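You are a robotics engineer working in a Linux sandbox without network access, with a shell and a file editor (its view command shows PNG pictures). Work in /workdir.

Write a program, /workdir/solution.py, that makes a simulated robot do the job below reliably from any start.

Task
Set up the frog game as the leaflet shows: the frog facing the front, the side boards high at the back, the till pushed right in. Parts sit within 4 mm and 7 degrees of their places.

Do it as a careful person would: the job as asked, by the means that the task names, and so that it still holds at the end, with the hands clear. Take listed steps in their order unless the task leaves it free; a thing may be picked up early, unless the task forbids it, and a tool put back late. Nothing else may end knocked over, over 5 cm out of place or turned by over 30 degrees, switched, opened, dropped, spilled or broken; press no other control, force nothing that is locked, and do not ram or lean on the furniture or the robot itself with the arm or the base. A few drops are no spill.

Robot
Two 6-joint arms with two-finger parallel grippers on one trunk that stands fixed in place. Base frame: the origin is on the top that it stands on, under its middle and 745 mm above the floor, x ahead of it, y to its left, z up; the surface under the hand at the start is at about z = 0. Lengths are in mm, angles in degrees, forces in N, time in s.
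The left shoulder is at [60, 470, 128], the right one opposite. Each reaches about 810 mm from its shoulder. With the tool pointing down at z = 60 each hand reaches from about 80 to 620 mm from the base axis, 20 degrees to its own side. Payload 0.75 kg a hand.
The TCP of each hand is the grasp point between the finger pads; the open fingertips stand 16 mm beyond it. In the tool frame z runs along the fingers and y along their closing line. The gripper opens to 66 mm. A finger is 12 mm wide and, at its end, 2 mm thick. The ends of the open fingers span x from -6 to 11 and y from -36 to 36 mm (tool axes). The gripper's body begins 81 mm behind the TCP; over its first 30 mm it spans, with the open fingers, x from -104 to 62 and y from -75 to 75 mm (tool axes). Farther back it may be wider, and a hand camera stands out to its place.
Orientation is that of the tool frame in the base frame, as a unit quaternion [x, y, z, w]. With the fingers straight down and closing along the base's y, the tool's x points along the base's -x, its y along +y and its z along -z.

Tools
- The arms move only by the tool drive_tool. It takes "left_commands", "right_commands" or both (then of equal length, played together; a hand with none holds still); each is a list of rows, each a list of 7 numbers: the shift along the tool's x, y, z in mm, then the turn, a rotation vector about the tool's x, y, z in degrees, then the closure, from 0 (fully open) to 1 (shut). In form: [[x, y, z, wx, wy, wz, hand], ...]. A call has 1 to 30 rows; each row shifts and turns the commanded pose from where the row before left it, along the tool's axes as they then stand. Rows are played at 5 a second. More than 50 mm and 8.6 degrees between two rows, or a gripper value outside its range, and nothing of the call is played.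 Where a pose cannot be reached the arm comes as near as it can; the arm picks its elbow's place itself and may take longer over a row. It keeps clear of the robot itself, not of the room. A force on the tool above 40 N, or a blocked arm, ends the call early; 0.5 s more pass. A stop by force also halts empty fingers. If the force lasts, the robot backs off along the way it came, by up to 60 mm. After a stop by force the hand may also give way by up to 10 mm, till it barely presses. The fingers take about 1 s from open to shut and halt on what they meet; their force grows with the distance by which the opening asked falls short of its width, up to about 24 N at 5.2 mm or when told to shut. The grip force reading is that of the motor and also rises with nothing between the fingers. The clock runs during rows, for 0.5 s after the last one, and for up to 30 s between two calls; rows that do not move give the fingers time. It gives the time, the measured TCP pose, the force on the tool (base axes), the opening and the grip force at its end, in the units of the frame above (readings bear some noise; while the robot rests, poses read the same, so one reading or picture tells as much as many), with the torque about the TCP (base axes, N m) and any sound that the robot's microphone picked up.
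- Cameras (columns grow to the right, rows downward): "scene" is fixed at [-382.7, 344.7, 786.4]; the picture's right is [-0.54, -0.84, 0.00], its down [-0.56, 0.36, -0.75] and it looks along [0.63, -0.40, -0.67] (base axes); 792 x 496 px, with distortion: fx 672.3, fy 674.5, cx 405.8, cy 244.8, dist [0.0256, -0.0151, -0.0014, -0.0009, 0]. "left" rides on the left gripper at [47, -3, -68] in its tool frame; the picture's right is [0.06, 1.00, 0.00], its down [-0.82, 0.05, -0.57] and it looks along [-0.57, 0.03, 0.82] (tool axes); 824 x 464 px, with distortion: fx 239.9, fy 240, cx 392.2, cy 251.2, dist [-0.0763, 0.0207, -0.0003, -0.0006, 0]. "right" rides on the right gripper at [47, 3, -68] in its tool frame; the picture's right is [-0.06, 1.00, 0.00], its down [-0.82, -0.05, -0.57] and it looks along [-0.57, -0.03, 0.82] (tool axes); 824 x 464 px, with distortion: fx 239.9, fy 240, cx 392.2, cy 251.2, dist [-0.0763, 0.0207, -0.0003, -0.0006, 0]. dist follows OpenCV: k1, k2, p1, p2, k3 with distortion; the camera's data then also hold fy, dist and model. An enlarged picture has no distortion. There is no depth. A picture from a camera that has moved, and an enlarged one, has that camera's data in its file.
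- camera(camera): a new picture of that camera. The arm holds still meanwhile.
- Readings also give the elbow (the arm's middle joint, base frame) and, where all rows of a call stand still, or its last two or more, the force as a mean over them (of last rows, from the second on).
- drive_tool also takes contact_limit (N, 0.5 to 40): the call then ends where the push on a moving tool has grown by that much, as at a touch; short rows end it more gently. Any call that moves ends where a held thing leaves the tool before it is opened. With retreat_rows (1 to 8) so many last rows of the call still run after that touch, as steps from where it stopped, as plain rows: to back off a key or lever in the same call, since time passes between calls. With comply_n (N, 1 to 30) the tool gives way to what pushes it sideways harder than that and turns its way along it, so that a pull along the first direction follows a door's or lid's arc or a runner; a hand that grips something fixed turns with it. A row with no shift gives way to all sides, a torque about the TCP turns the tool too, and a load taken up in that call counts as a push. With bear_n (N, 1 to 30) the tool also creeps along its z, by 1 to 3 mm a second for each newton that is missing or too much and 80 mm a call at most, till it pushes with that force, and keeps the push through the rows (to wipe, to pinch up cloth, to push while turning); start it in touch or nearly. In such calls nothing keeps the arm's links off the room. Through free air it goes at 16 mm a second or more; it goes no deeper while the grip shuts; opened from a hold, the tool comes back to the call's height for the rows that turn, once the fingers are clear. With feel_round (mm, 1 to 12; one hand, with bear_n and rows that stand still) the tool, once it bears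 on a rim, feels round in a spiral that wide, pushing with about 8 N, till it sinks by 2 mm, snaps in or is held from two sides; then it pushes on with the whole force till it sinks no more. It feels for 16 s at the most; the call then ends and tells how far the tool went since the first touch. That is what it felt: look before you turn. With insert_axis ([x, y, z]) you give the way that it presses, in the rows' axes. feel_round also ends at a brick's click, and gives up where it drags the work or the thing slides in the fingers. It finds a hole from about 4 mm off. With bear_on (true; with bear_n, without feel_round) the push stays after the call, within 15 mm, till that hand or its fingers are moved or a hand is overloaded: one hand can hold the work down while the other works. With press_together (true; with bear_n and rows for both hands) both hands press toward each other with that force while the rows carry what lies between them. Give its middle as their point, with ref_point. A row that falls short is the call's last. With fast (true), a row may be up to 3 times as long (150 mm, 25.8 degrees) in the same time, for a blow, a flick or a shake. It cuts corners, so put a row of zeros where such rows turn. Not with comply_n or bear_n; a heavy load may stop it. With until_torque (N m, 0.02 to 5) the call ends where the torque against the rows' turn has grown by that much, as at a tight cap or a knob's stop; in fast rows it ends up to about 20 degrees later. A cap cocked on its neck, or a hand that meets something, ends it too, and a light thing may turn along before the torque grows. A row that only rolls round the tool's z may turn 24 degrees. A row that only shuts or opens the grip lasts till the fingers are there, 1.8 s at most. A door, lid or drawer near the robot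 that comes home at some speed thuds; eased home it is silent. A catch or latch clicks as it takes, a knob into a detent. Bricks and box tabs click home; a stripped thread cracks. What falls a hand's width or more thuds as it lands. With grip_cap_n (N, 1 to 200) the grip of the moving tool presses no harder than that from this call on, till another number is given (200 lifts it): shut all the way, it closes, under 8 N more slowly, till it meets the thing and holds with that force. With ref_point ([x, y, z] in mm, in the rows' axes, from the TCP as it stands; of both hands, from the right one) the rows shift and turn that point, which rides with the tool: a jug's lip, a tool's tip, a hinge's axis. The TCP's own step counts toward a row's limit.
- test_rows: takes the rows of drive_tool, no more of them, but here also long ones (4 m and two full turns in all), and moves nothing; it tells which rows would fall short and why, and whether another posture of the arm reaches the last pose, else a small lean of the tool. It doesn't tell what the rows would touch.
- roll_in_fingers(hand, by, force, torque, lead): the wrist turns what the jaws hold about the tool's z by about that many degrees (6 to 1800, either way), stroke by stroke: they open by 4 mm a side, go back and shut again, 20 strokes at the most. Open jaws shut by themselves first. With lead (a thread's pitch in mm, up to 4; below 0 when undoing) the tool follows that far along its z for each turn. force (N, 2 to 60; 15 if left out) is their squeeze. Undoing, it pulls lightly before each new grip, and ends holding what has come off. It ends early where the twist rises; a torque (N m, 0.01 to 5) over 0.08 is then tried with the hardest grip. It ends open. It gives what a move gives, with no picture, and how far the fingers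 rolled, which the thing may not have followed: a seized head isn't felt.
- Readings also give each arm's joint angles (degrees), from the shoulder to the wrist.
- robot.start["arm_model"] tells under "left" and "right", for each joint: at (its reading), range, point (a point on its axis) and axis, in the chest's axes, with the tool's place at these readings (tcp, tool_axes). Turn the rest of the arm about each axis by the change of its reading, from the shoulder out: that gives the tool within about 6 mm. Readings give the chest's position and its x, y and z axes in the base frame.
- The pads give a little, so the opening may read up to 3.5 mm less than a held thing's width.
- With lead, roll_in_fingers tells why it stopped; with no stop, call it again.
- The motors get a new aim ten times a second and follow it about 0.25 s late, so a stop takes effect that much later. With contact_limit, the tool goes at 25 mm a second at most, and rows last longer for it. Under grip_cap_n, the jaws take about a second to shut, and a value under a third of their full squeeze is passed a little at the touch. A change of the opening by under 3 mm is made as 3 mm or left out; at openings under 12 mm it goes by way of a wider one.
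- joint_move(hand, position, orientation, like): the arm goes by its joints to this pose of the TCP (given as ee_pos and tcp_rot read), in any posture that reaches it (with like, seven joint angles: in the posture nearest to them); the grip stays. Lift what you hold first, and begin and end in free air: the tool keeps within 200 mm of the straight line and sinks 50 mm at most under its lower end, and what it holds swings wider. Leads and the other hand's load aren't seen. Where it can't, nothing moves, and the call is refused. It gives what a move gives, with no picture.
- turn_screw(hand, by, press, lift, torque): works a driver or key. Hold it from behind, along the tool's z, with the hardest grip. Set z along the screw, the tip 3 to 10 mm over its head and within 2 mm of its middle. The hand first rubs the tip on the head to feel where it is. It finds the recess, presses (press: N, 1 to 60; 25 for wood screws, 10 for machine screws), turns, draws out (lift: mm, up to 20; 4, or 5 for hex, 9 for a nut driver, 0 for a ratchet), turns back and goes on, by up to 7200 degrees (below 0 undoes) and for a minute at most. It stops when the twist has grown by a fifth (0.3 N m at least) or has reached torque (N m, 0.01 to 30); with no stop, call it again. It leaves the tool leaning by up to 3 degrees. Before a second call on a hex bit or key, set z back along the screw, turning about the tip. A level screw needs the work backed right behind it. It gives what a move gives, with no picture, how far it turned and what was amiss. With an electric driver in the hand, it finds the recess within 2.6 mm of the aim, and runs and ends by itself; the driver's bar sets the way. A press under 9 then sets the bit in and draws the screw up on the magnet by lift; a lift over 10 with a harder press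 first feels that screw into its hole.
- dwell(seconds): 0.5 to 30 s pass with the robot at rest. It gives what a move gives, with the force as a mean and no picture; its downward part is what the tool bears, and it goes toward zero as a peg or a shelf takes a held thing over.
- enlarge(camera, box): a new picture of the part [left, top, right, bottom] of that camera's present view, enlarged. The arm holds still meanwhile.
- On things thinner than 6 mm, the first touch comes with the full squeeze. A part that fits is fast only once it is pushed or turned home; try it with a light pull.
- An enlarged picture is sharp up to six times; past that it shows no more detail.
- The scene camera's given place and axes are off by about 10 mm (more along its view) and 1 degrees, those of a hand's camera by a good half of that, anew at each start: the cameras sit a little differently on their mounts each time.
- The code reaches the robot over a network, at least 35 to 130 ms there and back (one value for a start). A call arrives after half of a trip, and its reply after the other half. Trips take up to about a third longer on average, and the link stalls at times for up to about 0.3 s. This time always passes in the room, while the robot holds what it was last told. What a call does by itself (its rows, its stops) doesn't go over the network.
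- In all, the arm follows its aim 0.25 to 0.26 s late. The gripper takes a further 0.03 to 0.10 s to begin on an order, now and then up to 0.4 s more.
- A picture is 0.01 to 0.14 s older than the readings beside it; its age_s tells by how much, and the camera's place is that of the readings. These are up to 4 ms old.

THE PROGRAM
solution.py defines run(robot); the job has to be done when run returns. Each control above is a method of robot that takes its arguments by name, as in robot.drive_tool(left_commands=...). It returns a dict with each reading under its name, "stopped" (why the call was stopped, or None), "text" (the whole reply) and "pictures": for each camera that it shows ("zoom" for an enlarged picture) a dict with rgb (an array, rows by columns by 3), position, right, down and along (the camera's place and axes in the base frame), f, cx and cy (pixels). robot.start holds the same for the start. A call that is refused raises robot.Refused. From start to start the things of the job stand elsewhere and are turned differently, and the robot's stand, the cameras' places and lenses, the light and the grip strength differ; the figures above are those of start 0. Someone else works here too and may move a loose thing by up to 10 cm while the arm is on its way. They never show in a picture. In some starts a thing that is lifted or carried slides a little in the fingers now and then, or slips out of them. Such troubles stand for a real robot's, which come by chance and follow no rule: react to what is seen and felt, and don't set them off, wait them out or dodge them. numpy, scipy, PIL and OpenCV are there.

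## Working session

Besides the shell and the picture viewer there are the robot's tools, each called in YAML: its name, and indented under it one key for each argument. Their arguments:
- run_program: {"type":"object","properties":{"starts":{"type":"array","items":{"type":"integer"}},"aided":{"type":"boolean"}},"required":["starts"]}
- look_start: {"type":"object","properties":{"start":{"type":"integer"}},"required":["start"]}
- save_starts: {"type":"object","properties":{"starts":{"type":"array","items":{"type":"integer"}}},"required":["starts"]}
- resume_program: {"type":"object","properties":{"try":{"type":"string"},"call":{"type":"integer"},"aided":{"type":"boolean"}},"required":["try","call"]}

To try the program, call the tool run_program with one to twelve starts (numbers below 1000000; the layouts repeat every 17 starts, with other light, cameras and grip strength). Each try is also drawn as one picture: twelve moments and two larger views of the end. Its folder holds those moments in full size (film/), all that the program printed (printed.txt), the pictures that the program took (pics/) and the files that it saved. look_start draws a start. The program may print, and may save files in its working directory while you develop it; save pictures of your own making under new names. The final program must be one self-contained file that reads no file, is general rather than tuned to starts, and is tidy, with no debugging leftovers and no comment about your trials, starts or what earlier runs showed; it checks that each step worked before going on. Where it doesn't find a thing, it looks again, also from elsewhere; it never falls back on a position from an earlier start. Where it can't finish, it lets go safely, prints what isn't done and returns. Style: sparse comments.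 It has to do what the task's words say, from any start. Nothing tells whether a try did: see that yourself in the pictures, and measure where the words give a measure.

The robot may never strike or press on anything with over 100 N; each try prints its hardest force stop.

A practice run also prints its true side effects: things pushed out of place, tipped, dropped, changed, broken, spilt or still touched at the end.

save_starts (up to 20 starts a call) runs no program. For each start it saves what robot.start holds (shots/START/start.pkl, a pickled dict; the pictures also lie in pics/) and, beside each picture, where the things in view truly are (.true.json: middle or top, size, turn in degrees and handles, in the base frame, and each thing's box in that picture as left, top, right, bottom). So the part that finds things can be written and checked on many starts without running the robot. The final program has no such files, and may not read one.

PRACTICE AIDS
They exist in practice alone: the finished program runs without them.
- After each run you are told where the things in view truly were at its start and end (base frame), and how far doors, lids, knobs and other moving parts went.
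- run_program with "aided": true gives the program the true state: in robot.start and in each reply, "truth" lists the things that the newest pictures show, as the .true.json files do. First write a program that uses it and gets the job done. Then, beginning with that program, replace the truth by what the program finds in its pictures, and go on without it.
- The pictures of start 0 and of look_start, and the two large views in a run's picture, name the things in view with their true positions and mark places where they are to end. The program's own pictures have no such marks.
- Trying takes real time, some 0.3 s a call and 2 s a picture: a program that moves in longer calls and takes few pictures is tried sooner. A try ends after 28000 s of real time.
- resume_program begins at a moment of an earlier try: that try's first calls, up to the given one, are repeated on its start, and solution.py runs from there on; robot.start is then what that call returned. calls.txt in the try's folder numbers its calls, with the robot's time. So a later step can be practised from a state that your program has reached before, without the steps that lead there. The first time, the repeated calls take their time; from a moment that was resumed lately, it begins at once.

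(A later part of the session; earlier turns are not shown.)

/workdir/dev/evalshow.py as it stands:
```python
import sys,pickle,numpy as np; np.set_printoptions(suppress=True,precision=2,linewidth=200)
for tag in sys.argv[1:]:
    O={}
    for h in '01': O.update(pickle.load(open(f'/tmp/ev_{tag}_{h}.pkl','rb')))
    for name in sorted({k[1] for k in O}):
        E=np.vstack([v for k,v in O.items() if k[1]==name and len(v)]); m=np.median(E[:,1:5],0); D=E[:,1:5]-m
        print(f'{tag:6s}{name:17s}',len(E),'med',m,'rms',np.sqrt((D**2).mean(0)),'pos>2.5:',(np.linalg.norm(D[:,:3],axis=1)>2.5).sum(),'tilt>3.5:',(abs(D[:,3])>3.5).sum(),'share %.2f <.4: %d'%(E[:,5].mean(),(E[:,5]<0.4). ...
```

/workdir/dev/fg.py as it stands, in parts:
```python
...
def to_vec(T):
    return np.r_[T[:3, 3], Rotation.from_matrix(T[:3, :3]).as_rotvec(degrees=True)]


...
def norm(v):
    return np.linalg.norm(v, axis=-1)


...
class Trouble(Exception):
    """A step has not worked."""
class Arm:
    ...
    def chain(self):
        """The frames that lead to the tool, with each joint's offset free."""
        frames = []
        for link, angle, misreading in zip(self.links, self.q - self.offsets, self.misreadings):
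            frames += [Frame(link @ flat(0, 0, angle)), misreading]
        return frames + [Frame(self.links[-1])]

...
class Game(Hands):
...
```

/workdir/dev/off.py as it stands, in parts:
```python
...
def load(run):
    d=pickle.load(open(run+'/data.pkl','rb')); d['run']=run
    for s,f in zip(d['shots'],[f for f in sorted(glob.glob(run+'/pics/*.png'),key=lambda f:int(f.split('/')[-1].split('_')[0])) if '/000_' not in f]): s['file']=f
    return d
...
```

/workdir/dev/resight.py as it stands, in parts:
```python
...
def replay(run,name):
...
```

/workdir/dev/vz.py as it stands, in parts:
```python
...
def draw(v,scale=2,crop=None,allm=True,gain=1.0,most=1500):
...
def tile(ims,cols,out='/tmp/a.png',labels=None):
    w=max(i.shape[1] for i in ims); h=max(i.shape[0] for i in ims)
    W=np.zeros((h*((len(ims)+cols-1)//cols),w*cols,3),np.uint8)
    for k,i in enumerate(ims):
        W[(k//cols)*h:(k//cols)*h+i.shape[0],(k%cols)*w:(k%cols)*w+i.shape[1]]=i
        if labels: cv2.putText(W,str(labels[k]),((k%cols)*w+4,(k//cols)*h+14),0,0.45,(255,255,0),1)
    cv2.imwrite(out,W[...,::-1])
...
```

```bash
cd /workdir; cat src/d_vision.py src/f_calibrate.py
```

```text
# ---------------------------------------------------------------- fitting models to pictures

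class Frame:
    """A pose to be estimated. It is believed to within sigma, along and about its own axes."""

    def __init__(self, T, sigma=None):
        self.T, self.prior = T.copy(), T.copy()
        self.sigma = None if sigma is None else np.repeat(sigma, 6 // len(sigma)).astype(float)


def chained(frames):
    T = np.eye(4)
    for f in frames:
        T = T @ f.T
    return T


def camera_pose(picture):
    return from_axes(picture["position"], [picture[k] for k in ("right", "down", "along")])


class View:
    """A picture, the chain of frames that leads to its camera, and the things in it."""

    def __init__(self, picture, chain):
        self.rgb = cv2.GaussianBlur(picture["rgb"].astype(np.float32), (0, 0), 0.6)
        self.f = np.array([picture["f"], picture.get("fy", picture["f"])])
        self.c = np.array([picture["cx"], picture["cy"]])
        self.dist = np.array(picture.get("dist", np.zeros(5)), float)
        self.size = np.array(self.rgb.shape[1::-1])
        self.chain, self.things = chain, []

    def add(self, model, chain, fitted=True):
        self.things.append((model, chain, fitted))
        return self

    def pixels(self, uv):
        return cv2.remap(self.rgb, uv.astype(np.float32), None, cv2.INTER_LINEAR, borderMode=cv2.BORDER_REPLICATE)

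    def gains(self):
        """Factors that balance the colours: roughly by the fingers (the first thing in view), then by the table."""
        model, chain, _ = self.things[0]

        def grey(solids):
            blend = lambda P: np.random.default_rng(0).dirichlet(np.full(len(P), 0.7), 300) @ P
            uv = self.project(apply(self.relative(chain), np.vstack([blend(s.points) for s in solids])))
            seen = self.pixels(uv[None, self.inside(uv)])[0] + 0.5
            seen = seen[seen.sum(1) > min(20, 0.5 * seen.sum(1).max())]
            return np.median(seen[seen.sum(1) < 2 * np.percentile(seen.sum(1), 30)], 0)

        ends, roots = grey(model.solids[::3]), grey(model.solids[1::3] + model.solids[2::3])
        gains = 30 * roots[1] / roots / max(ends[1], roots[1])
        uv = np.mgrid[0:self.size[0]:5, 0:self.size[1] // 2:5].reshape(2, -1).T
        x, y, _ = self.at_height(uv, 0).T
        r, b, light = tints(gains * self.pixels(uv[None])[0])
        likely = (x > -60) & (x < 600) & (np.abs(y) < 620) & (light > 4)
        seen, table = np.c_[r, b][likely], np.array(TABLE_TINT)
        for width in (0.09, 0.08, 0.07, 0.06, 0.05, 0.04, 0.03, 0.03):
            weight = np.exp(-0.5 * (norm(seen - table) / width) ** 2)
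            table = (weight @ seen + 5 * table) / (weight.sum() + 5)
        if weight.sum() > 0.04 * len(light) and norm(table - TABLE_TINT) < 0.22:
            dim = TABLE_LIGHT - weight @ light[likely] / weight.sum()
            gains *= np.exp(1.08 * np.insert(TABLE_TINT - table, 1, 0) + dim)
        return gains

    def relative(self, chain):
        return inv(chained(self.chain)) @ chained(chain)

    def project(self, P):
        xy = P[:, :2] / np.maximum(P[:, 2:], 1.0)
        x, y = xy.T
        k1, k2, p1, p2, k3 = self.dist
        r2 = x * x + y * y
        q = np.minimum(r2, 6.0)
        xy = xy * (1 + q * (k1 + q * (k2 + q * k3)))[:, None]
        xy += np.c_[2 * p1 * x * y + p2 * (q + 2 * x * x), p1 * (q + 2 * y * y) + 2 * p2 * x * y]
        return xy * self.f + self.c

    def rays(self, uv):
        uv = np.asarray(uv, float).reshape(-1, 2)
        P = np.c_[(uv - self.c) / self.f, np.ones(len(uv))]
        for _ in range(8 if self.dist.any() else 0):
            P[:, :2] += (uv - self.project(P)) / self.f
        return P

    def at_height(self, uv, z):
        """Where the rays through these pixels pass the height z."""
        C = chained(self.chain)
        d = self.rays(uv) @ C[:3, :3].T
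        return C[:3, 3] + d * ((z - C[2, 3]) / np.minimum(d[:, 2], -0.05))[:, None]

    def silhouettes(self, model, T):
        """The outline in the picture and the colour of each solid, the lowest first."""
        camera, out = inv(chained(self.chain)), []
        for solid in sorted(model.solids, key=lambda s: (s.points @ T[2, :3]).max()):
            P = apply(camera @ T, solid.points)
            if P[:, 2].max() > 10:
                uv = np.clip(self.project(P), -2000, 3000).astype(np.float32)
                out.append((cv2.convexHull(uv)[:, 0], solid.colour))
        return out

    def clear(self):
        """1 where a thing on the table or on the cabinet's top would show, 0 where known things are."""
        mask = np.ones(self.rgb.shape[:2], np.float32)
        for model, chain, _ in sorted(self.things, key=lambda t: t[0] is not CABINET):
            for outline, colour in self.silhouettes(model, chained(chain)):
                paint(mask, outline, int(colour == GREEN))
        return cv2.erode(mask, np.ones((3, 3)))

    def inside(self, uv, margin=3):
        return ((uv > margin) & (uv < self.size - 1 - margin)).all(1)

    def cast(self, rays):
        """Depth, colour and index of the nearest modelled thing along each ray."""
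        depth = np.full(len(rays), np.inf)
        colour, index = np.full(len(rays), -1), np.full(len(rays), -1)
        for k, (model, chain, _) in enumerate(self.things):
            T = inv(self.relative(chain))
            t, c = model.cast(T[:3, 3], rays @ T[:3, :3].T)
            near = t < depth
            depth[near], colour[near], index[near] = t[near], c[near], k
        return depth, colour, index

    def outline(self, model, chain, most=400):
        """The model's visible edge points: place, outward normal in the picture, colour, crease."""
        T = self.relative(chain)
        E = model.edges
        sight = inv(T)[:3, 3] - E[:, :3]
        a, b = (E[:, 6:9] * sight).sum(1) > 0, (E[:, 9:12] * sight).sum(1) > 0
        crease = a & b & (E[:, 12] > 0)
        P = apply(T, E[:, :3])
        uv = self.project(P)
        k = np.flatnonzero(((a != b) | crease) & (P[:, 2] > 15) & self.inside(uv))
        cell = 2.0
        while True:
            k = k[np.unique((uv[k] // cell) @ [1, 4096], return_index=True)[1]]
            if len(k) <= 1.5 * most:
                break
            cell *= 1.5
        E, P, uv, crease, colour = E[k], P[k], uv[k], crease[k], model.colours[k]
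        along = self.project(P + 0.1 * E[:, 3:6] @ T[:3, :3].T) - uv
        normal = unit(along[:, ::-1] * [1, -1])
        out = self.project(P + 0.1 * (E[:, 6:9] + E[:, 9:12]) @ T[:3, :3].T) - uv
        normal *= np.where((out * normal).sum(1) < 0, -1, 1)[:, None]
        keep = norm(along) > 0.03 * self.f[0] / P[:, 2]
        keep &= self.cast(P / P[:, 2:])[0] > P[:, 2] - 0.5
        depth, beyond, _ = self.cast(self.rays(uv + 1.5 * normal))
        rim = model.rims[k]
        keep &= crease | rim | ((depth > P[:, 2] - 0.5) & (beyond != colour))
        return E[keep, :3], normal[keep], colour[keep], crease[keep]

    def match(self, model, chain, reach, most=400):
        """Looks along each edge point's normal for the edge in the picture."""
        P, normal, colour, crease = self.outline(model, chain, most)
        if len(P) == 0:
            return P, normal, np.zeros((0, 2)), np.zeros(0)
        uv = self.project(apply(self.relative(chain), P))
        offsets = np.arange(-np.ceil(reach) - 4, np.ceil(reach) + 5)
        at = uv[:, None] + offsets[:, None] * normal[:, None]
        strip = sum(self.pixels(at + s * normal[:, None, ::-1] * [1, -1]) for s in (-1, 0, 1)) / 3
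        inner, outer = strip[:, 1:-5], strip[:, 5:-1]
        slope = norm(strip[:, 4:-2] - strip[:, 2:-4])
        contrast = slope / (np.maximum(norm(inner), norm(outer)) + 20)
        own, other = likeness(inner, colour), likeness(outer, colour)
        agrees = np.where(crease[:, None], np.minimum(own, other), own * (1 - 0.8 * other))
        offsets = offsets[3:-3]
        quality = np.minimum(contrast / 0.1, 1) * agrees
        peak = (slope[:, 1:-1] >= slope[:, :-2]) & (slope[:, 1:-1] > slope[:, 2:])
        score = quality[:, 1:-1] * peak * np.exp(-0.7 * (offsets[1:-1] / reach) ** 2)
        i, j = np.arange(len(P)), score.argmax(1) + 1
        lo, mid, hi = slope[i, j - 1], slope[i, j], slope[i, j + 1]
        found = offsets[j] + np.clip(0.5 * (hi - lo) / np.maximum(2 * mid - lo - hi, 1e-6), -0.5, 0.5)
        weight = quality[i, j] * (score[i, j - 1] > 0.08)
        return P, normal, uv + found[:, None] * normal, weight


def fit(views, reaches=(12, 6, 3, 2), most=400):
    """Moves all free frames till the models' edges lie on those in the pictures.

    Returns, by model, the share of its visible edge points that were met, and their number.
    """
    frames = []
    for v in views:
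        for f in v.chain + [f for _, chain, fitted in v.things if fitted for f in chain]:
            if f.sigma is not None and f not in frames:
                frames.append(f)
    slot = {f: slice(6 * k, 6 * k + 6) for k, f in enumerate(frames)}
    for reach in reaches:
        matches = [(v, model, chain, *v.match(model, chain, reach, most))
                   for v in views for model, chain, fitted in v.things if fitted]
        for width in (0.6 * reach, 0.4 * reach, 0.25 * reach, 0.25 * reach):
            H, g = np.zeros((6 * len(frames),) * 2), np.zeros(6 * len(frames))
            met = {}
            for v, model, chain, P, normal, target, weight in matches:
                Q = apply(v.relative(chain), P)
                uv = v.project(Q)
                miss = ((target - uv) * normal).sum(1)
                met.setdefault(model, []).extend((np.abs(miss) < 1.2) & (weight > 0.15))
                grad = np.stack([((v.project(Q + d) - uv) * normal).sum(1) for d in np.eye(3) * 0.01], 1) * 100
                J = np.zeros((len(P), len(g)))
                for sign, links in ((1, chain), (-1, v.chain)):
                    for k, f in enumerate(links):
                        if f in slot:
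                            T = inv(v.relative(links[:k + 1]))
                            d = grad @ T[:3, :3].T
                            J[:, slot[f]] += sign * np.c_[d, np.radians(np.cross(apply(T, Q), d))]
                w = weight / (1 + (miss / (width + 0.3)) ** 2) ** 2 / (1 + 0.5 * width) ** 2
                H += J.T @ (J * w[:, None])
                g += J.T @ (miss * w)
            for f in frames:
                H[slot[f], slot[f]] += np.diag(f.sigma ** -2)
                g[slot[f]] += to_vec(inv(f.T) @ f.prior) / f.sigma ** 2
            step = np.linalg.solve(H, g) if frames else g
            for f in frames:
                f.T = f.T @ to_pose(step[slot[f]])
    for f in frames:
        f.spread = np.sqrt(np.diag(np.linalg.inv(H))[slot[f]])
    return {model: (np.mean(m) if m else 0.0, len(m)) for model, m in met.items()}


def paint(canvas, outline, value):
    cv2.fillConvexPoly(canvas, np.round(outline * 16).astype(np.int32), value, shift=4)


class Finder:
    """Looks in one picture for the poses at which a model's silhouette covers its colours."""

    def __init__(self, view, model):
        self.view, self.model, self.main = view, model, model.solid_colours[0]
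        clear = view.clear()
        maps = {c: likeness(view.rgb, c).astype(np.float32) * clear for c in set(model.solid_colours)}
        size = view.f[0] / (chained(view.chain)[2, 3] - 30) * norm(np.ptp(model.bounds, axis=0))
        heat = cv2.GaussianBlur(maps[self.main], (0, 0), size / 8) - 1.2 * cv2.blur(maps[self.main], (int(1.3 * size),) * 2)
        peaks = np.argwhere((heat == cv2.dilate(heat, np.ones((int(size / 3) + 1,) * 2))) & (heat > 0.03))
        self.peaks = [p[::-1] for p in sorted(peaks, key=lambda p: -heat[tuple(p)])]
        self.shrink = min(1.0, 60 / size)
        shrunk = lambda m: cv2.resize(m, None, fx=self.shrink, fy=self.shrink, interpolation=cv2.INTER_AREA)
        self.maps, self.clear = {c: shrunk(m) for c, m in maps.items()}, shrunk(clear)
        self.play = int(size * self.shrink / 4) + 2

    def slide(self, T, play):
        """The best cover (1 at most) within so many pixels of the pose T, and the pose that has it."""
        view, middle = self.view, apply(T, self.model.middle)
        pieces = [((outline + 0.5) * self.shrink - 0.5, c) for outline, c in view.silhouettes(self.model, T)]
        corners = np.vstack([outline for outline, _ in pieces] or [[(0, 0), (999, 999)]])
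        corner, span = np.floor(corners.min(0)) - 4, np.ceil(np.ptp(corners, axis=0)).astype(int) + 9
        if span.max() > 400:
            return 0, T
        masks = {c: np.zeros(span[::-1], np.float32) for c in self.maps}
        for outline, c in pieces:
            paint(masks[c], outline - corner, 1)
        whole = np.max(list(masks.values()), 0)
        ring = cv2.dilate(whole, np.ones((7, 7))) - whole
        crop = lambda m: cv2.warpAffine(m, np.c_[np.eye(2), play - corner], tuple(span + 2 * play))
        overlap = lambda m, mask: cv2.matchTemplate(crop(m), mask, cv2.TM_CCORR)
        score = sum(overlap(m, 2 * masks[c] - ring) for c, m in self.maps.items()) - overlap(self.clear, whole)
        best = np.array(np.unravel_index(score.argmax(), score.shape))[::-1] - play
        centre = view.project(apply(inv(chained(view.chain)), [middle]))
        a, b = view.at_height(np.r_[centre, centre + best / self.shrink], middle[2])
        return score.max() / whole.sum(), shift(*(b - a)) @ T

    def guesses(self, rests, yaws, allowed=lambda T: True, seeds=6):
        """Covers and poses round the most likely spots, the best first."""
        found = []
        for peak in self.peaks:
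            poses = []
            for rest in rests:
                x, y, z = apply(rest, self.model.middle)
                place = self.view.at_height(peak, z)[0]
                poses += filter(allowed, [flat(*place[:2], yaw) @ shift(-x, -y) @ rest for yaw in yaws])
            tries = sorted([self.slide(T, self.play) for T in poses], key=lambda t: -t[0])
            found += [self.slide(T, self.play) for _, T in tries[:8 + len(tries) // 20]]
            seeds -= bool(poses)
            if not seeds:
                break
        return sorted(found, key=lambda t: -t[0])


def find_leaflet(view):
    """The leaflet's pose, from the white margin along its foot and its near side; None if it isn't seen."""
    clear = view.clear()
    paper = (2 * likeness(view.rgb, STEEL) - 1) * clear
    face = lambda y, s: np.stack(np.broadcast_arrays(0.39 * s, y, 0.92 * s), 1)
    along, up = np.linspace(-400, -10, 40), np.linspace(10, 150, 20)
    inner = np.vstack([face(along, 5), face(-5, up)])
    outer = np.vstack([face(along, 0) - (8, 0, 0), face(10, up)])
    places = np.mgrid[250:620:5, -420:-60:6, 0:1].reshape(3, -1).T
    camera, best = inv(chained(view.chain)), (12, None)
    for yaw in range(-21, 22, 3):
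        def seen(P):
            uv = view.project(apply(camera, (places[:, None] + apply(flat(0, 0, yaw), P)).reshape(-1, 3)))
            return cv2.remap(paper, uv.astype(np.float32).reshape(len(places), -1, 2), None, cv2.INTER_LINEAR)

        score = np.minimum(seen(inner), -seen(outer)).sum(1)
        if score.max() > best[0]:
            best = score.max(), flat(*places[score.argmax(), :2], yaw)
    log("leaflet", best[0])
    return best[1]


# ---------------------------------------------------------------- calibration

ON_TABLE, ANYHOW = (30, 30, 0.4, 0.15, 0.15, 20), (30, 30, 15, 20, 20, 20)


def best_fit(views, frame, starts, reaches, most=150, loyalty=0.0):
    """Fits from each start of one frame and keeps the best, or the first. Returns the share of edge points met."""
    frames = {f for v in views for f in v.chain + [f for _, chain, _ in v.things for f in chain]}
    before, results = {f: f.T for f in frames}, []
    for T in starts:
        for f in frames:
            f.T = before[f]
        frame.T = frame.prior = T
        met = fit(views, reaches, most).values()
        share = sum(share * n for share, n in met) / (sum(n for _, n in met) + 10)
        results.append((share + (0 if results else loyalty), share, {f: f.T for f in frames}))
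    _, share, poses = max(results, key=lambda r: r[0])
    for f in frames:
        f.T = poses[f]
    frame.prior = frame.T
    return share


def measure(views, model, T, sigma, reaches=(12, 8, 4, 3, 2), most=200):
    """Fits one model from the pose T. Returns the share of its edge points met, and its pose."""
    frame = Frame(shift(*apply(T, model.middle)), sigma)
    chain = [frame, Frame(inv(frame.T) @ T)]
    met = best_fit([view.add(model, chain) for view in views], frame, [frame.T], reaches, most)
    for view in views:
        view.things.pop()
    return met, chained(chain)


def spot(views, model, rests, yaws, allowed, sigma):
    """The pose at which the pictures show the model, or None."""
    finders, tried, found = [Finder(view, model) for view in views], [], []
    for cover, T in sorted([g for f in finders for g in f.guesses(rests, yaws, allowed)], key=lambda g: -g[0]):
        apart = lambda other: norm(apply(T, model.points) - apply(other, model.points)).mean()
        if cover > 0.08 and len(tried) < 10 * len(views) and all(apart(other) > 6 for other in tried):
            tried.append(T)
            met, T = measure(views, model, T, sigma, (20, 12, 8, 4, 3, 2) if sigma is ANYHOW else (12, 8, 4, 3, 2))
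            found.append((np.mean([f.slide(T, 1)[0] for f in finders]) + 2 * met, T))
    found.sort(key=lambda f: -f[0])
    log("  spot", [(round(float(s), 2), T[:3, 3].round(), round(yaw_of(T)), round(tilt_of(T))) for s, T in found[:4]])
    if found and found[0][0] > 1.55:
        best, T = found[0]
        rivals = [score for score, other in found if norm(apply(T, model.middle) - apply(other, model.middle)) < 20
                  and model.mismatch(inv(T) @ other) > 7]
        return T if best > max(rivals, default=0) + 0.15 else None


def calibrate_mount(arm):
    """Finds where the camera really sits, from the fingers in its pictures."""
    views = []
    for yaw, enough in ((0, 0.75), (60, 0.65), (-60, 0.5)):
        arm.go(arm.berth @ turn(z=yaw))
        for opening in (10, 30, OPEN):
            arm.grip(opening)
            view = arm.look()
            view.chain, view.things = [arm.mount], [(finger_model(arm.width), [], True)]
            views.append(view)
            starts = [shift(*d) @ arm.mount.T for d in np.r_[[(0, 0, 0)], 8 * np.eye(3), -8 * np.eye(3)]]
            share = best_fit(views, arm.mount, starts, (30, 20, 12, 8, 5, 3, 2))
        log("mount", arm.hand, share, arm.mount.T[:3, 3])
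        if share > enough:
            return
    raise Trouble(f"the {arm.hand} camera does not show its fingers")


def find_cabinet(arm):
    for target in ((210, 0), (280, 40 * arm.side), (180, 120 * arm.side), (330, 150 * arm.side)):
        arm.go(arm.gaze(np.r_[target, TOP], 300, 120, 10))
        view = arm.look()
        guesses = [T for _, T in Finder(view, CABINET).guesses([np.eye(4)], range(0, 360, 15), seeds=1)[:6]]
        cabinet = Frame(np.eye(4), (30, 4))
        view.add(CABINET, [cabinet])
        if guesses and best_fit([view], cabinet, guesses + [T @ turn(z=180) for T in guesses], (25, 15, 10, 6, 3, 2)) > 0.55:
            return cabinet.T
    raise Trouble("the cabinet was not found")


def calibrate(arms):
    """Finds the joints' offsets from many views of the cabinet. Returns the cabinet's pose."""
    cabinet, views = None, []
    for arm in arms:
        arm.anchor()
        calibrate_mount(arm)
    for arm in arms:
        if cabinet is None:
            T = find_cabinet(arm)
            cabinet = Frame(flat(*T[:2, 3], yaw_of(T)), (1e3, 1e3, 0.3, 0.05, 0.05, 1e3))
        own = []
        for distance, yaw, lean, opening in ((280, 120, 10, 66), (190, 70, 10, 20), (200, 0, -10, 66),
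                                            (260, -30, -35, 10), (200, -80, 0, 66), (190, 150, -10, 40)):
            goal = arm.gaze(apply(cabinet.T, (0, 0, TOP)), distance, yaw, lean)
            if arm.solve(goal) is None:
                continue
            arm.opening = opening
            arm.go(goal)
            arm.grip(opening)
            view = arm.look()
            slack = Frame(np.eye(4), (30, 4))
            tool = arm.chain() + [slack]
            view.chain = [Frame(arm.T), slack, Frame(arm.mount.T)]
            view.things = [(view.things[0][0], view.chain[:2], False), (CABINET, [Frame(cabinet.T)], True)]
            starts = [shift(*d) for d in ((0, 0, 0), (20, 0, 0), (-20, 0, 0), (0, 20, 0), (0, -20, 0))]
            share = best_fit([view], slack, starts, (25, 15, 10, 6, 3, 2))
            if share > 0.55:
                slack.prior, slack.sigma = np.eye(4), np.repeat((0.3, 0.08), 3)
                view.chain = tool + [arm.mount]
                view.things = [(view.things[0][0], tool, True), (CABINET, [cabinet], True)]
                own.append(view)
                fit(views + own, (3, 2), 200)
                for a in arms:
                    a.adopt_calibration()
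        if len(own) < 3:
            raise Trouble(f"the {arm.hand} camera could not be calibrated")
        views += own
        arm.go(arm.berth)
    fit(views, (3, 2, 2))
    for arm in arms:
        arm.adopt_calibration()
        log(arm.hand, arm.offsets)
    log("slack", np.array([to_vec(v.chain[-2].T) for v in views]).std(0))
    return cabinet.T
```

```bash
cd /workdir/dev; export OMP_NUM_THREADS=1; python evalshow.py new new2; cat > /tmp/ev.sh <<'E'
cd /workdir/dev; export OMP_NUM_THREADS=1
P="till,frog,paddle wheel,back board,right side board,left side board,left bridge,right bridge"
python evalparts.py $1 0 "$P" "$2" >/tmp/ev_$1_0.log 2>&1 &
python evalparts.py $1 1 "$P" "$2" >/tmp/ev_$1_1.log 2>&1
wait
python evalshow.py $1
E
time bash /tmp/ev.sh w2 "WATCHER=(2.,.4)"
```

```text
new   left bridge       111 med [-0.33 -0.17  0.    0.06] rms [0.84 0.78 0.82 1.4 ] pos>2.5: 8 tilt>3.5: 5 share 0.55 <.4: 1
new   right bridge      89 med [-0.29  0.02  0.18  0.08] rms [0.61 0.73 0.42 0.71] pos>2.5: 0 tilt>3.5: 0 share 0.61 <.4: 0
new2  back board        256 med [0.45 0.32 0.23 0.02] rms [0.81 0.41 0.4  0.36] pos>2.5: 0 tilt>3.5: 0 share 0.93 <.4: 0
new2  frog              89 med [ 0.03  0.89 -0.12  0.21] rms [0.48 0.54 0.37 0.64] pos>2.5: 0 tilt>3.5: 0 share 0.79 <.4: 0
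new2  left side board   177 med [-0.15  0.34  0.22  0.14] rms [0.45 0.65 0.5  0.42] pos>2.5: 3 tilt>3.5: 0 share 0.88 <.4: 0
new2  paddle wheel      113 med [-0.26  0.19 -0.05  0.  ] rms [0.62 0.47 0.47 0.  ] pos>2.5: 0 tilt>3.5: 0 share 0.83 <.4: 0
new2  right side board  233 med [ 0.24 -0.09  0.21 -0.01] rms [0.63 0.95 0.85 0.61] pos>2.5: 10 tilt>3.5: 1 share 0.71 <.4: 1
new2  till              368 med [-0.72 -0.28 -0.72  0.1 ] rms [2.28 0.91 0.69 0.74] pos>2.5: 138 tilt>3.5: 1 share 0.72 <.4: 7
Still running in the background as job /tmp/bash_jobs.1000/c8c2bae42b11 (pid 9751).
```

```bash
cat /tmp/bash_jobs.1000/c8c2bae42b11/stdout | tail -9; cat /tmp/bash_jobs.1000/c8c2bae42b11/stderr
```

```text
new2  till              368 med [-0.72 -0.28 -0.72  0.1 ] rms [2.28 0.91 0.69 0.74] pos>2.5: 138 tilt>3.5: 1 share 0.72 <.4: 7
w2    back board        256 med [0.36 0.27 0.27 0.05] rms [0.79 0.4  0.42 0.34] pos>2.5: 0 tilt>3.5: 0 share 0.93 <.4: 0
w2    frog              89 med [ 0.11  0.84 -0.12  0.21] rms [0.5  0.54 0.37 0.64] pos>2.5: 0 tilt>3.5: 0 share 0.79 <.4: 0
w2    left bridge       111 med [-0.22 -0.17 -0.05  0.1 ] rms [0.71 0.69 0.85 1.32] pos>2.5: 5 tilt>3.5: 4 share 0.55 <.4: 0
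w2    left side board   177 med [-0.14  0.43  0.28  0.17] rms [0.43 0.7  0.47 0.41] pos>2.5: 1 tilt>3.5: 0 share 0.88 <.4: 0
w2    paddle wheel      113 med [-0.21  0.18 -0.08  0.  ] rms [0.69 0.46 0.43 0.  ] pos>2.5: 0 tilt>3.5: 0 share 0.84 <.4: 0
w2    right bridge      89 med [-0.29 -0.    0.2   0.08] rms [0.62 0.75 0.41 0.76] pos>2.5: 0 tilt>3.5: 1 share 0.60 <.4: 0
w2    right side board  233 med [ 0.29 -0.1   0.19 -0.01] rms [1.07 1.02 0.98 0.6 ] pos>2.5: 18 tilt>3.5: 0 share 0.72 <.4: 0
w2    till              368 med [ 0.43 -0.47 -0.68  0.15] rms [1.41 0.86 0.65 0.66] pos>2.5: 28 tilt>3.5: 0 share 0.78 <.4: 0

real	13m22.768s
user	24m57.989s
sys	0m4.510s
```

```bash
cd /workdir/dev; python - <<'E'
import pickle,numpy as np; np.set_printoptions(suppress=True,precision=1,linewidth=200)
for tag in ('new2','w2'):
    O={}
    for h in '01': O.update(pickle.load(open(f'/tmp/ev_{tag}_{h}.pkl','rb')))
    for name in ('right side board','till'):
      for k,v in sorted(O.items()):
        if k[1]==name and len(v):
            bad=np.flatnonzero(np.linalg.norm(v[:,1:4],axis=1)>2.5)
            if len(bad): print(tag,k,len(v),bad[:14],v[bad,1:4].mean(0))
E
```

```text
new2 ('024_start512', 'right side board') 7 [6] [ 0.5 -0.2 -5.3]
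new2 ('024_start513', 'right side board') 6 [5] [ 0.2  0.3 -4.1]
new2 ('024_start514', 'right side board') 35 [34] [-0.2  1.4 -2.9]
new2 ('024_start532', 'right side board') 6 [5] [-0.7 -1.9 -2.3]
new2 ('026_start514', 'right side board') 6 [5] [-0.9  1.2 -2.3]
new2 ('026_start518', 'right side board') 11 [6] [ 2.3  1.8 -1.1]
new2 ('026_start529', 'right side board') 22 [5 9] [ 1.7 -1.  -2. ]
new2 ('026_start532', 'right side board') 6 [5] [-1.  -2.  -1.8]
new2 ('024_start512', 'till') 21 [ 2  3  6  8  9 11 12 14 17 18] [ 1.7 -1.4 -1.7]
new2 ('024_start515', 'till') 40 [ 0  1  2  3  4  5  6  7  8  9 10 11 12 13] [-3.9 -0.5 -0.4]
new2 ('024_start529', 'till') 21 [7] [-1.8 -1.4 -1.6]
new2 ('024_start531', 'till') 22 [ 5 15] [ 2.4  1.4 -0.6]
new2 ('024_start532', 'till') 39 [ 0  1  2  3  4  6  7  8  9 10 11 12 13 14] [-3.5 -1.  -0.3]
new2 ('026_start515', 'till') 30 [ 0  1  2  3  4  5  6  7  8 10 11 12 13 14] [-2.7 -0.7 -0.7]
new2 ('026_start517', 'till') 26 [ 0  1  2  3  4  5  6  7  8  9 11 12 13 14] [-3.4 -1.1 -0.5]
new2 ('026_start518', 'till') 7 [0 1] [ 1.  -1.6 -2. ]
new2 ('026_start522', 'till') 6 [2] [ 2.3  0.9 -1.2]
new2 ('026_start532', 'till') 31 [ 0  1  2  3  4  5  6  7  8  9 10 11 13 14] [-4.3 -1.2 -0.2]
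new2 ('026_start533', 'till') 8 [2] [ 2.1 -0.1 -1.3]
w2 ('024_start512', 'right side board') 7 [5 6] [ 5.8  1.6 -3.8]
w2 ('024_start513', 'right side board') 6 [3 4 5] [ 2.5 -0.3 -2. ]
w2 ('024_start514', 'right side board') 35 [34] [-0.   1.4 -2.8]
w2 ('024_start515', 'right side board') 7 [4 5 6] [ 3.8 -0.2 -3.2]
w2 ('024_start529', 'right side board') 34 [32 33] [ 2.6  1.9 -1.6]
w2 ('024_start532', 'right side board') 6 [5] [-0.5 -1.5 -2.6]
w2 ('026_start514', 'right side board') 6 [5] [-0.8  1.3 -2.2]
w2 ('026_start518', 'right side board') 11 [6] [ 2.8  2.2 -1.1]
w2 ('026_start519', 'right side board') 12 [1] [ 2.  -1.3 -1. ]
w2 ('026_start529', 'right side board') 22 [ 4  5  6  9 19] [ 3.1  0.2 -1.4]
w2 ('024_start512', 'till') 21 [ 2  3  4  5  6  9 11 12 13 14] [ 2.  -1.6 -1.4]
w2 ('024_start513', 'till') 13 [10] [ 1.9  0.1 -1.6]
w2 ('024_start514', 'till') 8 [4] [ 0.1 -1.7  2. ]
w2 ('024_start515', 'till') 40 [ 0 26 27 39] [-2.5 -0.2 -0.5]
w2 ('024_start529', 'till') 21 [7] [-1.8 -1.4 -1.5]
w2 ('024_start532', 'till') 39 [ 0  1  2  3  4 15 16 38] [-3.5 -1.7 -0.9]
w2 ('026_start515', 'till') 30 [ 0  1  4  6 14 18 21] [-0.7 -1.8 -0.4]
w2 ('026_start517', 'till') 26 [0] [-2.7 -1.  -0.2]
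w2 ('026_start518', 'till') 7 [0 1] [ 0.9 -1.9 -1.7]
w2 ('026_start522', 'till') 6 [2] [ 2.6  0.7 -1.2]
w2 ('026_start532', 'till') 31 [ 0  1  2  3 19 22 23 24] [-2.6 -2.  -0.9]
w2 ('026_start533', 'till') 8 [0 1 2] [ 2.3 -1.  -1.7]
```

```bash
cd /workdir/dev; cat resight.py; python - <<'E'
import pickle,numpy as np; np.set_printoptions(suppress=True,precision=1,linewidth=200)
for tag in ('new2','w2'):
    O={}
    for h in '01': O.update(pickle.load(open(f'/tmp/ev_{tag}_{h}.pkl','rb')))
    for k in ('024_start512','024_start515','026_start529'):
        print(tag,k); print(O[k,'right side board'][:10])
E
grep -n -A22 "===== right side board" ../runs/024_start512/log.txt | cut -c1-170 | head -60
```

```text
"""replays the sights of one part's insertion: python resight.py 'right side board' runs..."""
import re
from off import *
nums=lambda l:np.array([float(x) for x in re.findall(r'-?\d+\.\d*(?:e-?\d+)?',l)])
def replay(run,name):
    d=load(run); shots={s['n']:s for s in d['shots']}
    r=Rob(); r.start=dict(d['start'],pictures={h:loadpic(f"{run}/pics/000_{h}.png") for h in ('left','right')})
    g=Game(r); k=[p.name for p in g.parts].index(name); part=g.parts[k]; A={'left':g.left,'right':g.right}
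    cur='';pair=[];out=[];arm=None;fresh=True
    for l in open(run+'/log.txt'):
        if l.startswith('====='): cur=l[6:].strip()
        if cur!=name: continue
        if l.startswith('plan'):
            v=nums(l); arm=A[l.split('[')[0].split()[-1]]; G=pose(v[1:4],(turn(y=180)@turn(*v[4:7]))[:3,:3]); arm.grasp=Grasp(G,float(l.split()[-1]),26,0); arm.hold=inv(G); arm.held=part; g.other(arm).held=None; fresh=True
        elif l.startswith('   [') and 'sight' in l: pair=(pair+[int(l.split()[1])])[-2:]
        elif l.startswith(('lined','step')):
            S=[shots[n] for n in pair]
            for s in S:
                a=A[s['hand']]; a.T,a.width=s['T'],s['width']; a.look=lambda s=s: view(d,s)
            if fresh:
                c=[t for s in S for t in s['truth'] if 'cabinet' in t['name']][0]; c1=[t for t in d['shots'][-1]['truth']+d['shots'][-2]['truth'] if 'cabinet' in t['name']][0]
                g.cabinet=flat(*(d['C'][:2,3]-c1['centre'][:2]+c['centre'][:2]),c['yaw'])
                for p in g.parts[:k]: p.T,p.seated,p.lost=g.cabinet@p.seat,True,False
                part.seat=min(part.seats,key=lambda s:norm(to_vec(inv(g.cabinet@s)@arm.T@arm.hold)[3:]))
            try:
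                for _ in range(1+fresh): g.sight([arm,g.other(arm)],part)
            except Trouble as t: out.append((l[:4],None,None)); continue
            fresh=False; out.append((l[:4],g.off_course(part),nums(l.split(']')[0]),to_vec(arm.hold@arm.grasp.T)))
    return out
if __name__=='__main__':
    for run in sys.argv[2:]:
        R=[r for r in replay('/workdir/runs/'+run,sys.argv[1]) if r[1] is not None]
        f=lambda r:f'{r[1][1,1]:.1f}({r[2][4]:.1f})'
        top=[r for r in R if r[0]=='step' and 28.5<r[1][1,2]<34]; ins=[r for r in R if r[0]=='step' and r[1][1,2]<26.5]
        print(run[-3:],'roll/yaw',np.mean([r[3][[1,3,5]] for r in R],0),'stuck',*map(f,top[:7]),'| in',*map(f,ins[:7]),flush=True)
new2 024_start512
[[318.    0.3  -0.    0.3  -0.2   0.6]
 [318.    0.3  -0.1   0.3  -0.2   0.6]
 [323.    0.5  -0.3  -1.   -0.5   0.6]
 [328.    0.6  -0.7   0.2  -0.2   0.6]
 [333.    1.2  -1.1  -0.5  -0.1   0.5]
 [338.    0.9  -0.7  -0.5   1.6   0.5]
 [343.    0.5  -0.2  -5.3   3.5   0.5]]
new2 024_start515
[[422.   -0.   -0.8   0.9  -0.1   0.6]
 [422.   -0.   -0.9   0.9  -0.1   0.6]
 [427.   -0.6  -1.    0.7  -0.3   0.6]
 [432.    0.5  -1.2   0.2   0.5   0.7]
 [437.    0.2  -1.2   0.7  -0.6   0.5]
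 [442.    0.4  -1.8   0.6   0.1   0.5]
 [447.   -0.5  -1.7  -0.7   2.7   0.4]]
new2 026_start529
[[437.    0.5  -0.5  -0.4   0.2   0.6]
 [437.    0.6  -0.5  -0.4   0.2   0.6]
 [443.    0.9  -0.4  -0.3   0.    0.7]
 [448.    0.9  -0.4   0.1  -0.4   0.6]
 [453.    0.6  -0.6  -1.6  -1.3   0.6]
 [458.    1.3  -1.4  -2.   -1.1   0.5]
 [465.    1.3   0.1  -0.5   0.2   0.7]
 [470.    1.5   0.    0.1  -0.6   0.6]
 [475.    0.8  -0.4  -0.4  -0.2   0.6]
 [480.    2.2  -0.5  -1.9  -1.    0.6]]
w2 024_start512
[[318.    0.6  -0.    0.4  -0.4   0.6]
 [318.    0.6  -0.1   0.3  -0.4   0.6]
 [323.    0.7  -0.1  -0.5  -0.1   0.7]
 [328.    0.6  -0.9   0.3  -0.3   0.6]
 [333.    1.3  -1.1  -0.5   0.    0.6]
 [338.    6.2   2.1  -3.    1.3   0.7]
 [343.    5.3   1.   -4.7   1.6   0.6]]
w2 024_start515
[[422.   -0.3  -0.7   1.2  -0.2   0.7]
 [422.   -0.2  -0.5   1.2  -0.1   0.6]
 [427.   -0.6  -0.9   0.8  -0.3   0.6]
 [432.    0.6  -1.1   0.2   0.5   0.7]
 [437.    2.3   1.   -0.8  -1.4   0.6]
 [442.    5.3   0.3  -3.2   0.7   0.6]
 [447.    3.8  -1.9  -5.4   2.5   0.6]]
w2 026_start529
[[437.    0.5  -0.7  -0.2   0.    0.6]
 [437.    0.5  -0.7  -0.3  -0.    0.6]
 [443.    0.9  -0.7  -0.3  -0.1   0.7]
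 [448.    0.8  -0.6   0.2  -0.6   0.7]
 [453.    2.2  -0.7  -1.2  -0.3   0.6]
 [458.    4.8   0.8  -2.4  -1.    0.6]
 [465.    2.9   1.2  -0.9  -0.6   0.7]
 [470.    1.5  -0.3   0.3  -0.8   0.7]
 [475.    0.9  -0.6  -0.3  -0.3   0.6]
 [480.    3.1   0.   -2.   -1.3   0.6]]
204:===== right side board
205-plan right side board 128.53 left [67.69  0.   63.17] [ 0. 15.  0.] 6
206-  route right 25 [array([ 230., -340.,  240.])]
207-  route left 25 [array([314.,  36., 218.]), array([424., 257., 137.])]
208-refit right side board 0.94 [-0.89 -0.32 -0.01  0.    0.   -0.26]
209-   [ 280 refit ] t 486.6
210-  approach [-0.73 -1.65  1.09]
211-  approach [-0.3   0.38  0.43]
212-refit right side board 0.88 [-0.31 -0.09 -0.02  0.04  0.   -0.09]
213-   [ 284 refit ] t 493.0
214-grasp off [-0.13 -0.39 -0.35 -0.01  0.11  0.03] width 4.8
215-meeting [250.   0. 160.] 90.0 0.0
216-  watch right -80.71 20 -50
217-  route right 25 [array([ 159., -101.,  289.])]
218-  route left 25 [array([306., 188., 281.]), array([247.,  49., 247.]), array([250.,  67., 223.])]
219-sight [(0.95, 111), (0.73, 439), (0.6, 30)] cab [ 0.02  0.86  0.29 -0.07] slip [-2.35 -0.1   2.    0.55  0.03  0.12]
220-   [ 292 sight ] t 515.8
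221-   [ 294 sight ] t 515.8
222-sight [(0.93, 113), (0.72, 419), (0.79, 24)] cab [-0.41 -0.38  0.39 -0.08] slip [ 0.76 -0.05 -0.69 -0.55  0.25 -0.27]
223-   [ 297 sight ] t 519.9
224-   [ 299 sight ] t 519.9
225-plan right side board 13.27 right [ 7.21  0.   54.61] [  0. -40.   0.] 6
226-  route right 25 [array([251.,   7., 274.])]
--
232:===== right side board
233-  route right 25 [array([201., -52., 256.]), array([ 281., -133.,  193.])]
234-  watch left -70.45 0 -50
235-  route left 25 [array([230.,  -7., 224.])]
236-sight [(0.93, 108), (0.66, 367), (0.71, 34)] cab [-1.16 -1.    0.27 -0.06] slip [ 0.59 -0.1  -2.75  0.81  0.28  0.04]
237-   [ 312 sight ] t 561.0
238-   [ 314 sight ] t 561.0
239-  approach [-1.01  0.64  0.02 -0.85 -0.09 -0.84]
240-  approach [ 0.22  0.06 -0.37  0.22  0.14 -0.05]
241-sight [(0.89, 120), (0.64, 406), (0.64, 28)] cab [1.16 0.59 0.45 0.05] slip [-0.39 -0.22  0.28  0.51  0.13 -0.18]
242-   [ 318 sight ] t 568.8
243-   [ 320 sight ] t 568.8
244-lined up [-0.22  0.86 -0.6  -0.26  0.16 -1.04] (0, 0)
245-sight [(0.94, 120), (0.64, 406), (0.79, 29)] cab [ 0.57 -0.11 -0.56  0.08] slip [-0.03 -0.    0.01  0.46 -0.3  -0.01]
246-   [ 323 sight ] t 573.5
247-   [ 325 sight ] t 573.5
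248-step [ 0.63 -0.05 -0.65  0.7  -1.7   0.25] [-0.4  0.   2.9]
249-sight [(0.9, 115), (0.82, 377), (0.87, 31)] cab [-0.79  0.08  0.12 -0.01] slip [ 0.52  0.    0.39  1.1  -0.55  0.02]
250-   [ 328 sight ] t 577.9
251-   [ 330 sight ] t 577.9
252-step [-2.09  0.86 -1.38 -1.97 -1.74  0.23] [ -7.8 -10.7   1.1]
253-sight [(0.95, 112), (0.78, 350), (0.77, 35)] cab [ 0.07 -0.29  0.18 -0.09] slip [ 0.11 -0.15 -0.21  0.47  3.53 -0.08]
254-   [ 333 sight ] t 584.9
```

```bash
cd /workdir/dev; cat off.py vz.py | head -90
```

```text
from vz import *
import fg
fg.log=fg.show=lambda *a: None
class Rob: pass
def load(run):
    d=pickle.load(open(run+'/data.pkl','rb')); d['run']=run
    for s,f in zip(d['shots'],[f for f in sorted(glob.glob(run+'/pics/*.png'),key=lambda f:int(f.split('/')[-1].split('_')[0])) if '/000_' not in f]): s['file']=f
    return d
def pic(d,s): return loadpic(s['file'])
def arms(d):
    r=Rob(); r.start=dict(d['start'],pictures={h:loadpic(f"{d['run']}/pics/000_{h}.png") for h in ('left','right')})
    return {h:Arm(r,h) for h in ('right','left')}
OLD=[False]
def rawview(d,s):
    v=View(pic(d,s),[Frame(s['T'],(0.7,0.15)),Frame(s['mount'])]); return v.add(finger_model(s['width']),v.chain[:1],False)
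def view(d,s,final=False):
    v=rawview(d,s); k='gain'+s['hand']
    if k not in d: d[k]=np.median([rawview(d,x).gains() for x in [x for x in d['shots'] if x['hand']==s['hand']][:10]],0)
    v.rgb*=v.gains() if OLD[0] else d[k]; return v
RUNS=sorted(glob.glob('/workdir/runs/01[45]_*'))
NAMES={'brass frog':(FROG,0,(0,2.5,0)),'paddle wheel':(WHEEL,90,(0,0,14.5)),'little bridge':(BRIDGE,0,(0,0,0)),'token till':(TILL,0,(0,-28,0)),'arched back board':(BACK,0,(0,0,9)),'sloping side board':(SIDE,0,(0,0,9)),'frog game cabinet':(CABINET,0,(0,0,0))}
def truths(d):
    c=[t for t in d['truth'] if 'cabinet' in t['name']][0]; o=d['C'][:2,3]-c['centre'][:2]; out=[]
    for t in d['truth']:
        if t['name'] in NAMES:
            m,dy,p=NAMES[t['name']]; out.append((t['name'],m,d['C'] if m is CABINET else flat(*(o+t['centre'][:2]),t['yaw']+dy)@shift(*p)))
    return out
import sys,json,pickle,glob; sys.path.insert(0,'/workdir/dev')
from fg import *
import fg
np.set_printoptions(suppress=True,precision=2,linewidth=220)
def loadpic(path):
    p=json.load(open(path[:-4]+'.json')); p['rgb']=cv2.imread(path)[...,::-1].copy(); return p
def draw(v,scale=2,crop=None,allm=True,gain=1.0,most=1500):
    im=np.clip(v.rgb*gain,0,255).astype(np.uint8)
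    x0=y0=0
    if crop is not None:
        x0,y0,x1,y1=[int(a) for a in crop]; x0=max(x0,0); y0=max(y0,0); im=im[y0:y1,x0:x1]
    im=cv2.resize(im,None,fx=scale,fy=scale,interpolation=cv2.INTER_CUBIC)
    for model,chain,fitted in v.things:
        if not (fitted or allm) or len(model.edges)==0: continue
        P,n,c,cr=v.outline(model,chain,most)
        if not len(P): continue
        uv=(v.project(apply(v.relative(chain),P))-[x0,y0]+0.5)*scale-0.5
        for u,k in zip(uv,cr):
            cv2.circle(im,(int(round(u[0]*16)),int(round(u[1]*16))),10,(0,255,255) if k else ((255,0,255) if fitted else (80,160,255)),-1,cv2.LINE_AA,4)
    return im
def around(v,model,chain,m=12):
    uv=v.project(apply(v.relative(chain),model.points)); return np.r_[np.maximum(uv.min(0)-m,0),np.minimum(uv.max(0)+m,v.size)]
def tile(ims,cols,out='/tmp/a.png',labels=None):
    w=max(i.shape[1] for i in ims); h=max(i.shape[0] for i in ims)
    W=np.zeros((h*((len(ims)+cols-1)//cols),w*cols,3),np.uint8)
    for k,i in enumerate(ims):
        W[(k//cols)*h:(k//cols)*h+i.shape[0],(k%cols)*w:(k%cols)*w+i.shape[1]]=i
        if labels: cv2.putText(W,str(labels[k]),((k%cols)*w+4,(k//cols)*h+14),0,0.45,(255,255,0),1)
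    cv2.imwrite(out,W[...,::-1])
def fitcrop(v,model,chain,size=520,**kw):
    b=around(v,model,chain); s=size/max(b[2]-b[0],b[3]-b[1],1)
    return draw(v,s,b,**kw)
```

```bash
cd /workdir/dev; cat > two.py <<'E'
"""python two.py run part 'i,j' code...: draws the fits of those sights"""
from resight import *
run=sys.argv[1]; which=[int(x) for x in sys.argv[3].split(',')]; ims=[]
for code in sys.argv[4:]:
    exec(code,fg.__dict__); N=[0]; M=[0]; sight0=Game.sight; fit0=fg.fit; V=[0]
    def f2(views,*a): V[0]=views; return fit0(views,*a)
    fg.fit=f2
    fg.log=lambda *a: M.__setitem__(0,a[1:]) if a[0]=='sight' else 0
    def sight(g,arms,part):
        if N[0]>max(which): raise Trouble()
        sight0(g,arms,part)
        if N[0] in which:
            print(code,N[0],*M[0],*[to_vec(inv(v.chain[0].prior)@v.chain[0].T) for v in V[0]])
            for v in V[0]: ims.append(draw(v,1.2,(130,0,700,400),most=500))
        N[0]+=1
    Game.sight=sight; replay('/workdir/runs/'+run,sys.argv[2]); Game.sight=sight0; fg.fit=fit0
tile(ims,2)
E
python two.py 024_start512 "right side board" 5 "WATCHER=(.7,.15)" "WATCHER=(2.,.4)"
```

```text
WATCHER=(.7,.15) 5 [(0.97, 102), (0.49, 356), (0.77, 47)] cab [0.7  0.19 0.34 0.25] slip [-0.07  0.01 -0.23  0.01  1.29  0.03] [ 0.71 -0.02  0.38  0.06  0.01 -0.04] [-0.1   0.28 -0.22 -0.09 -0.02  0.07]
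WATCHER=(2.,.4) 5 [(0.88, 106), (0.69, 376), (0.49, 47)] cab [-5.1   2.23 -1.84 -0.11] slip [ 0.76  0.19  6.12  0.17 -0.8   0.18] [-0.57 -1.01 -1.13  0.    0.06 -0.08] [ 2.65  0.98 -4.12 -0.24  0.27  0.46]
```

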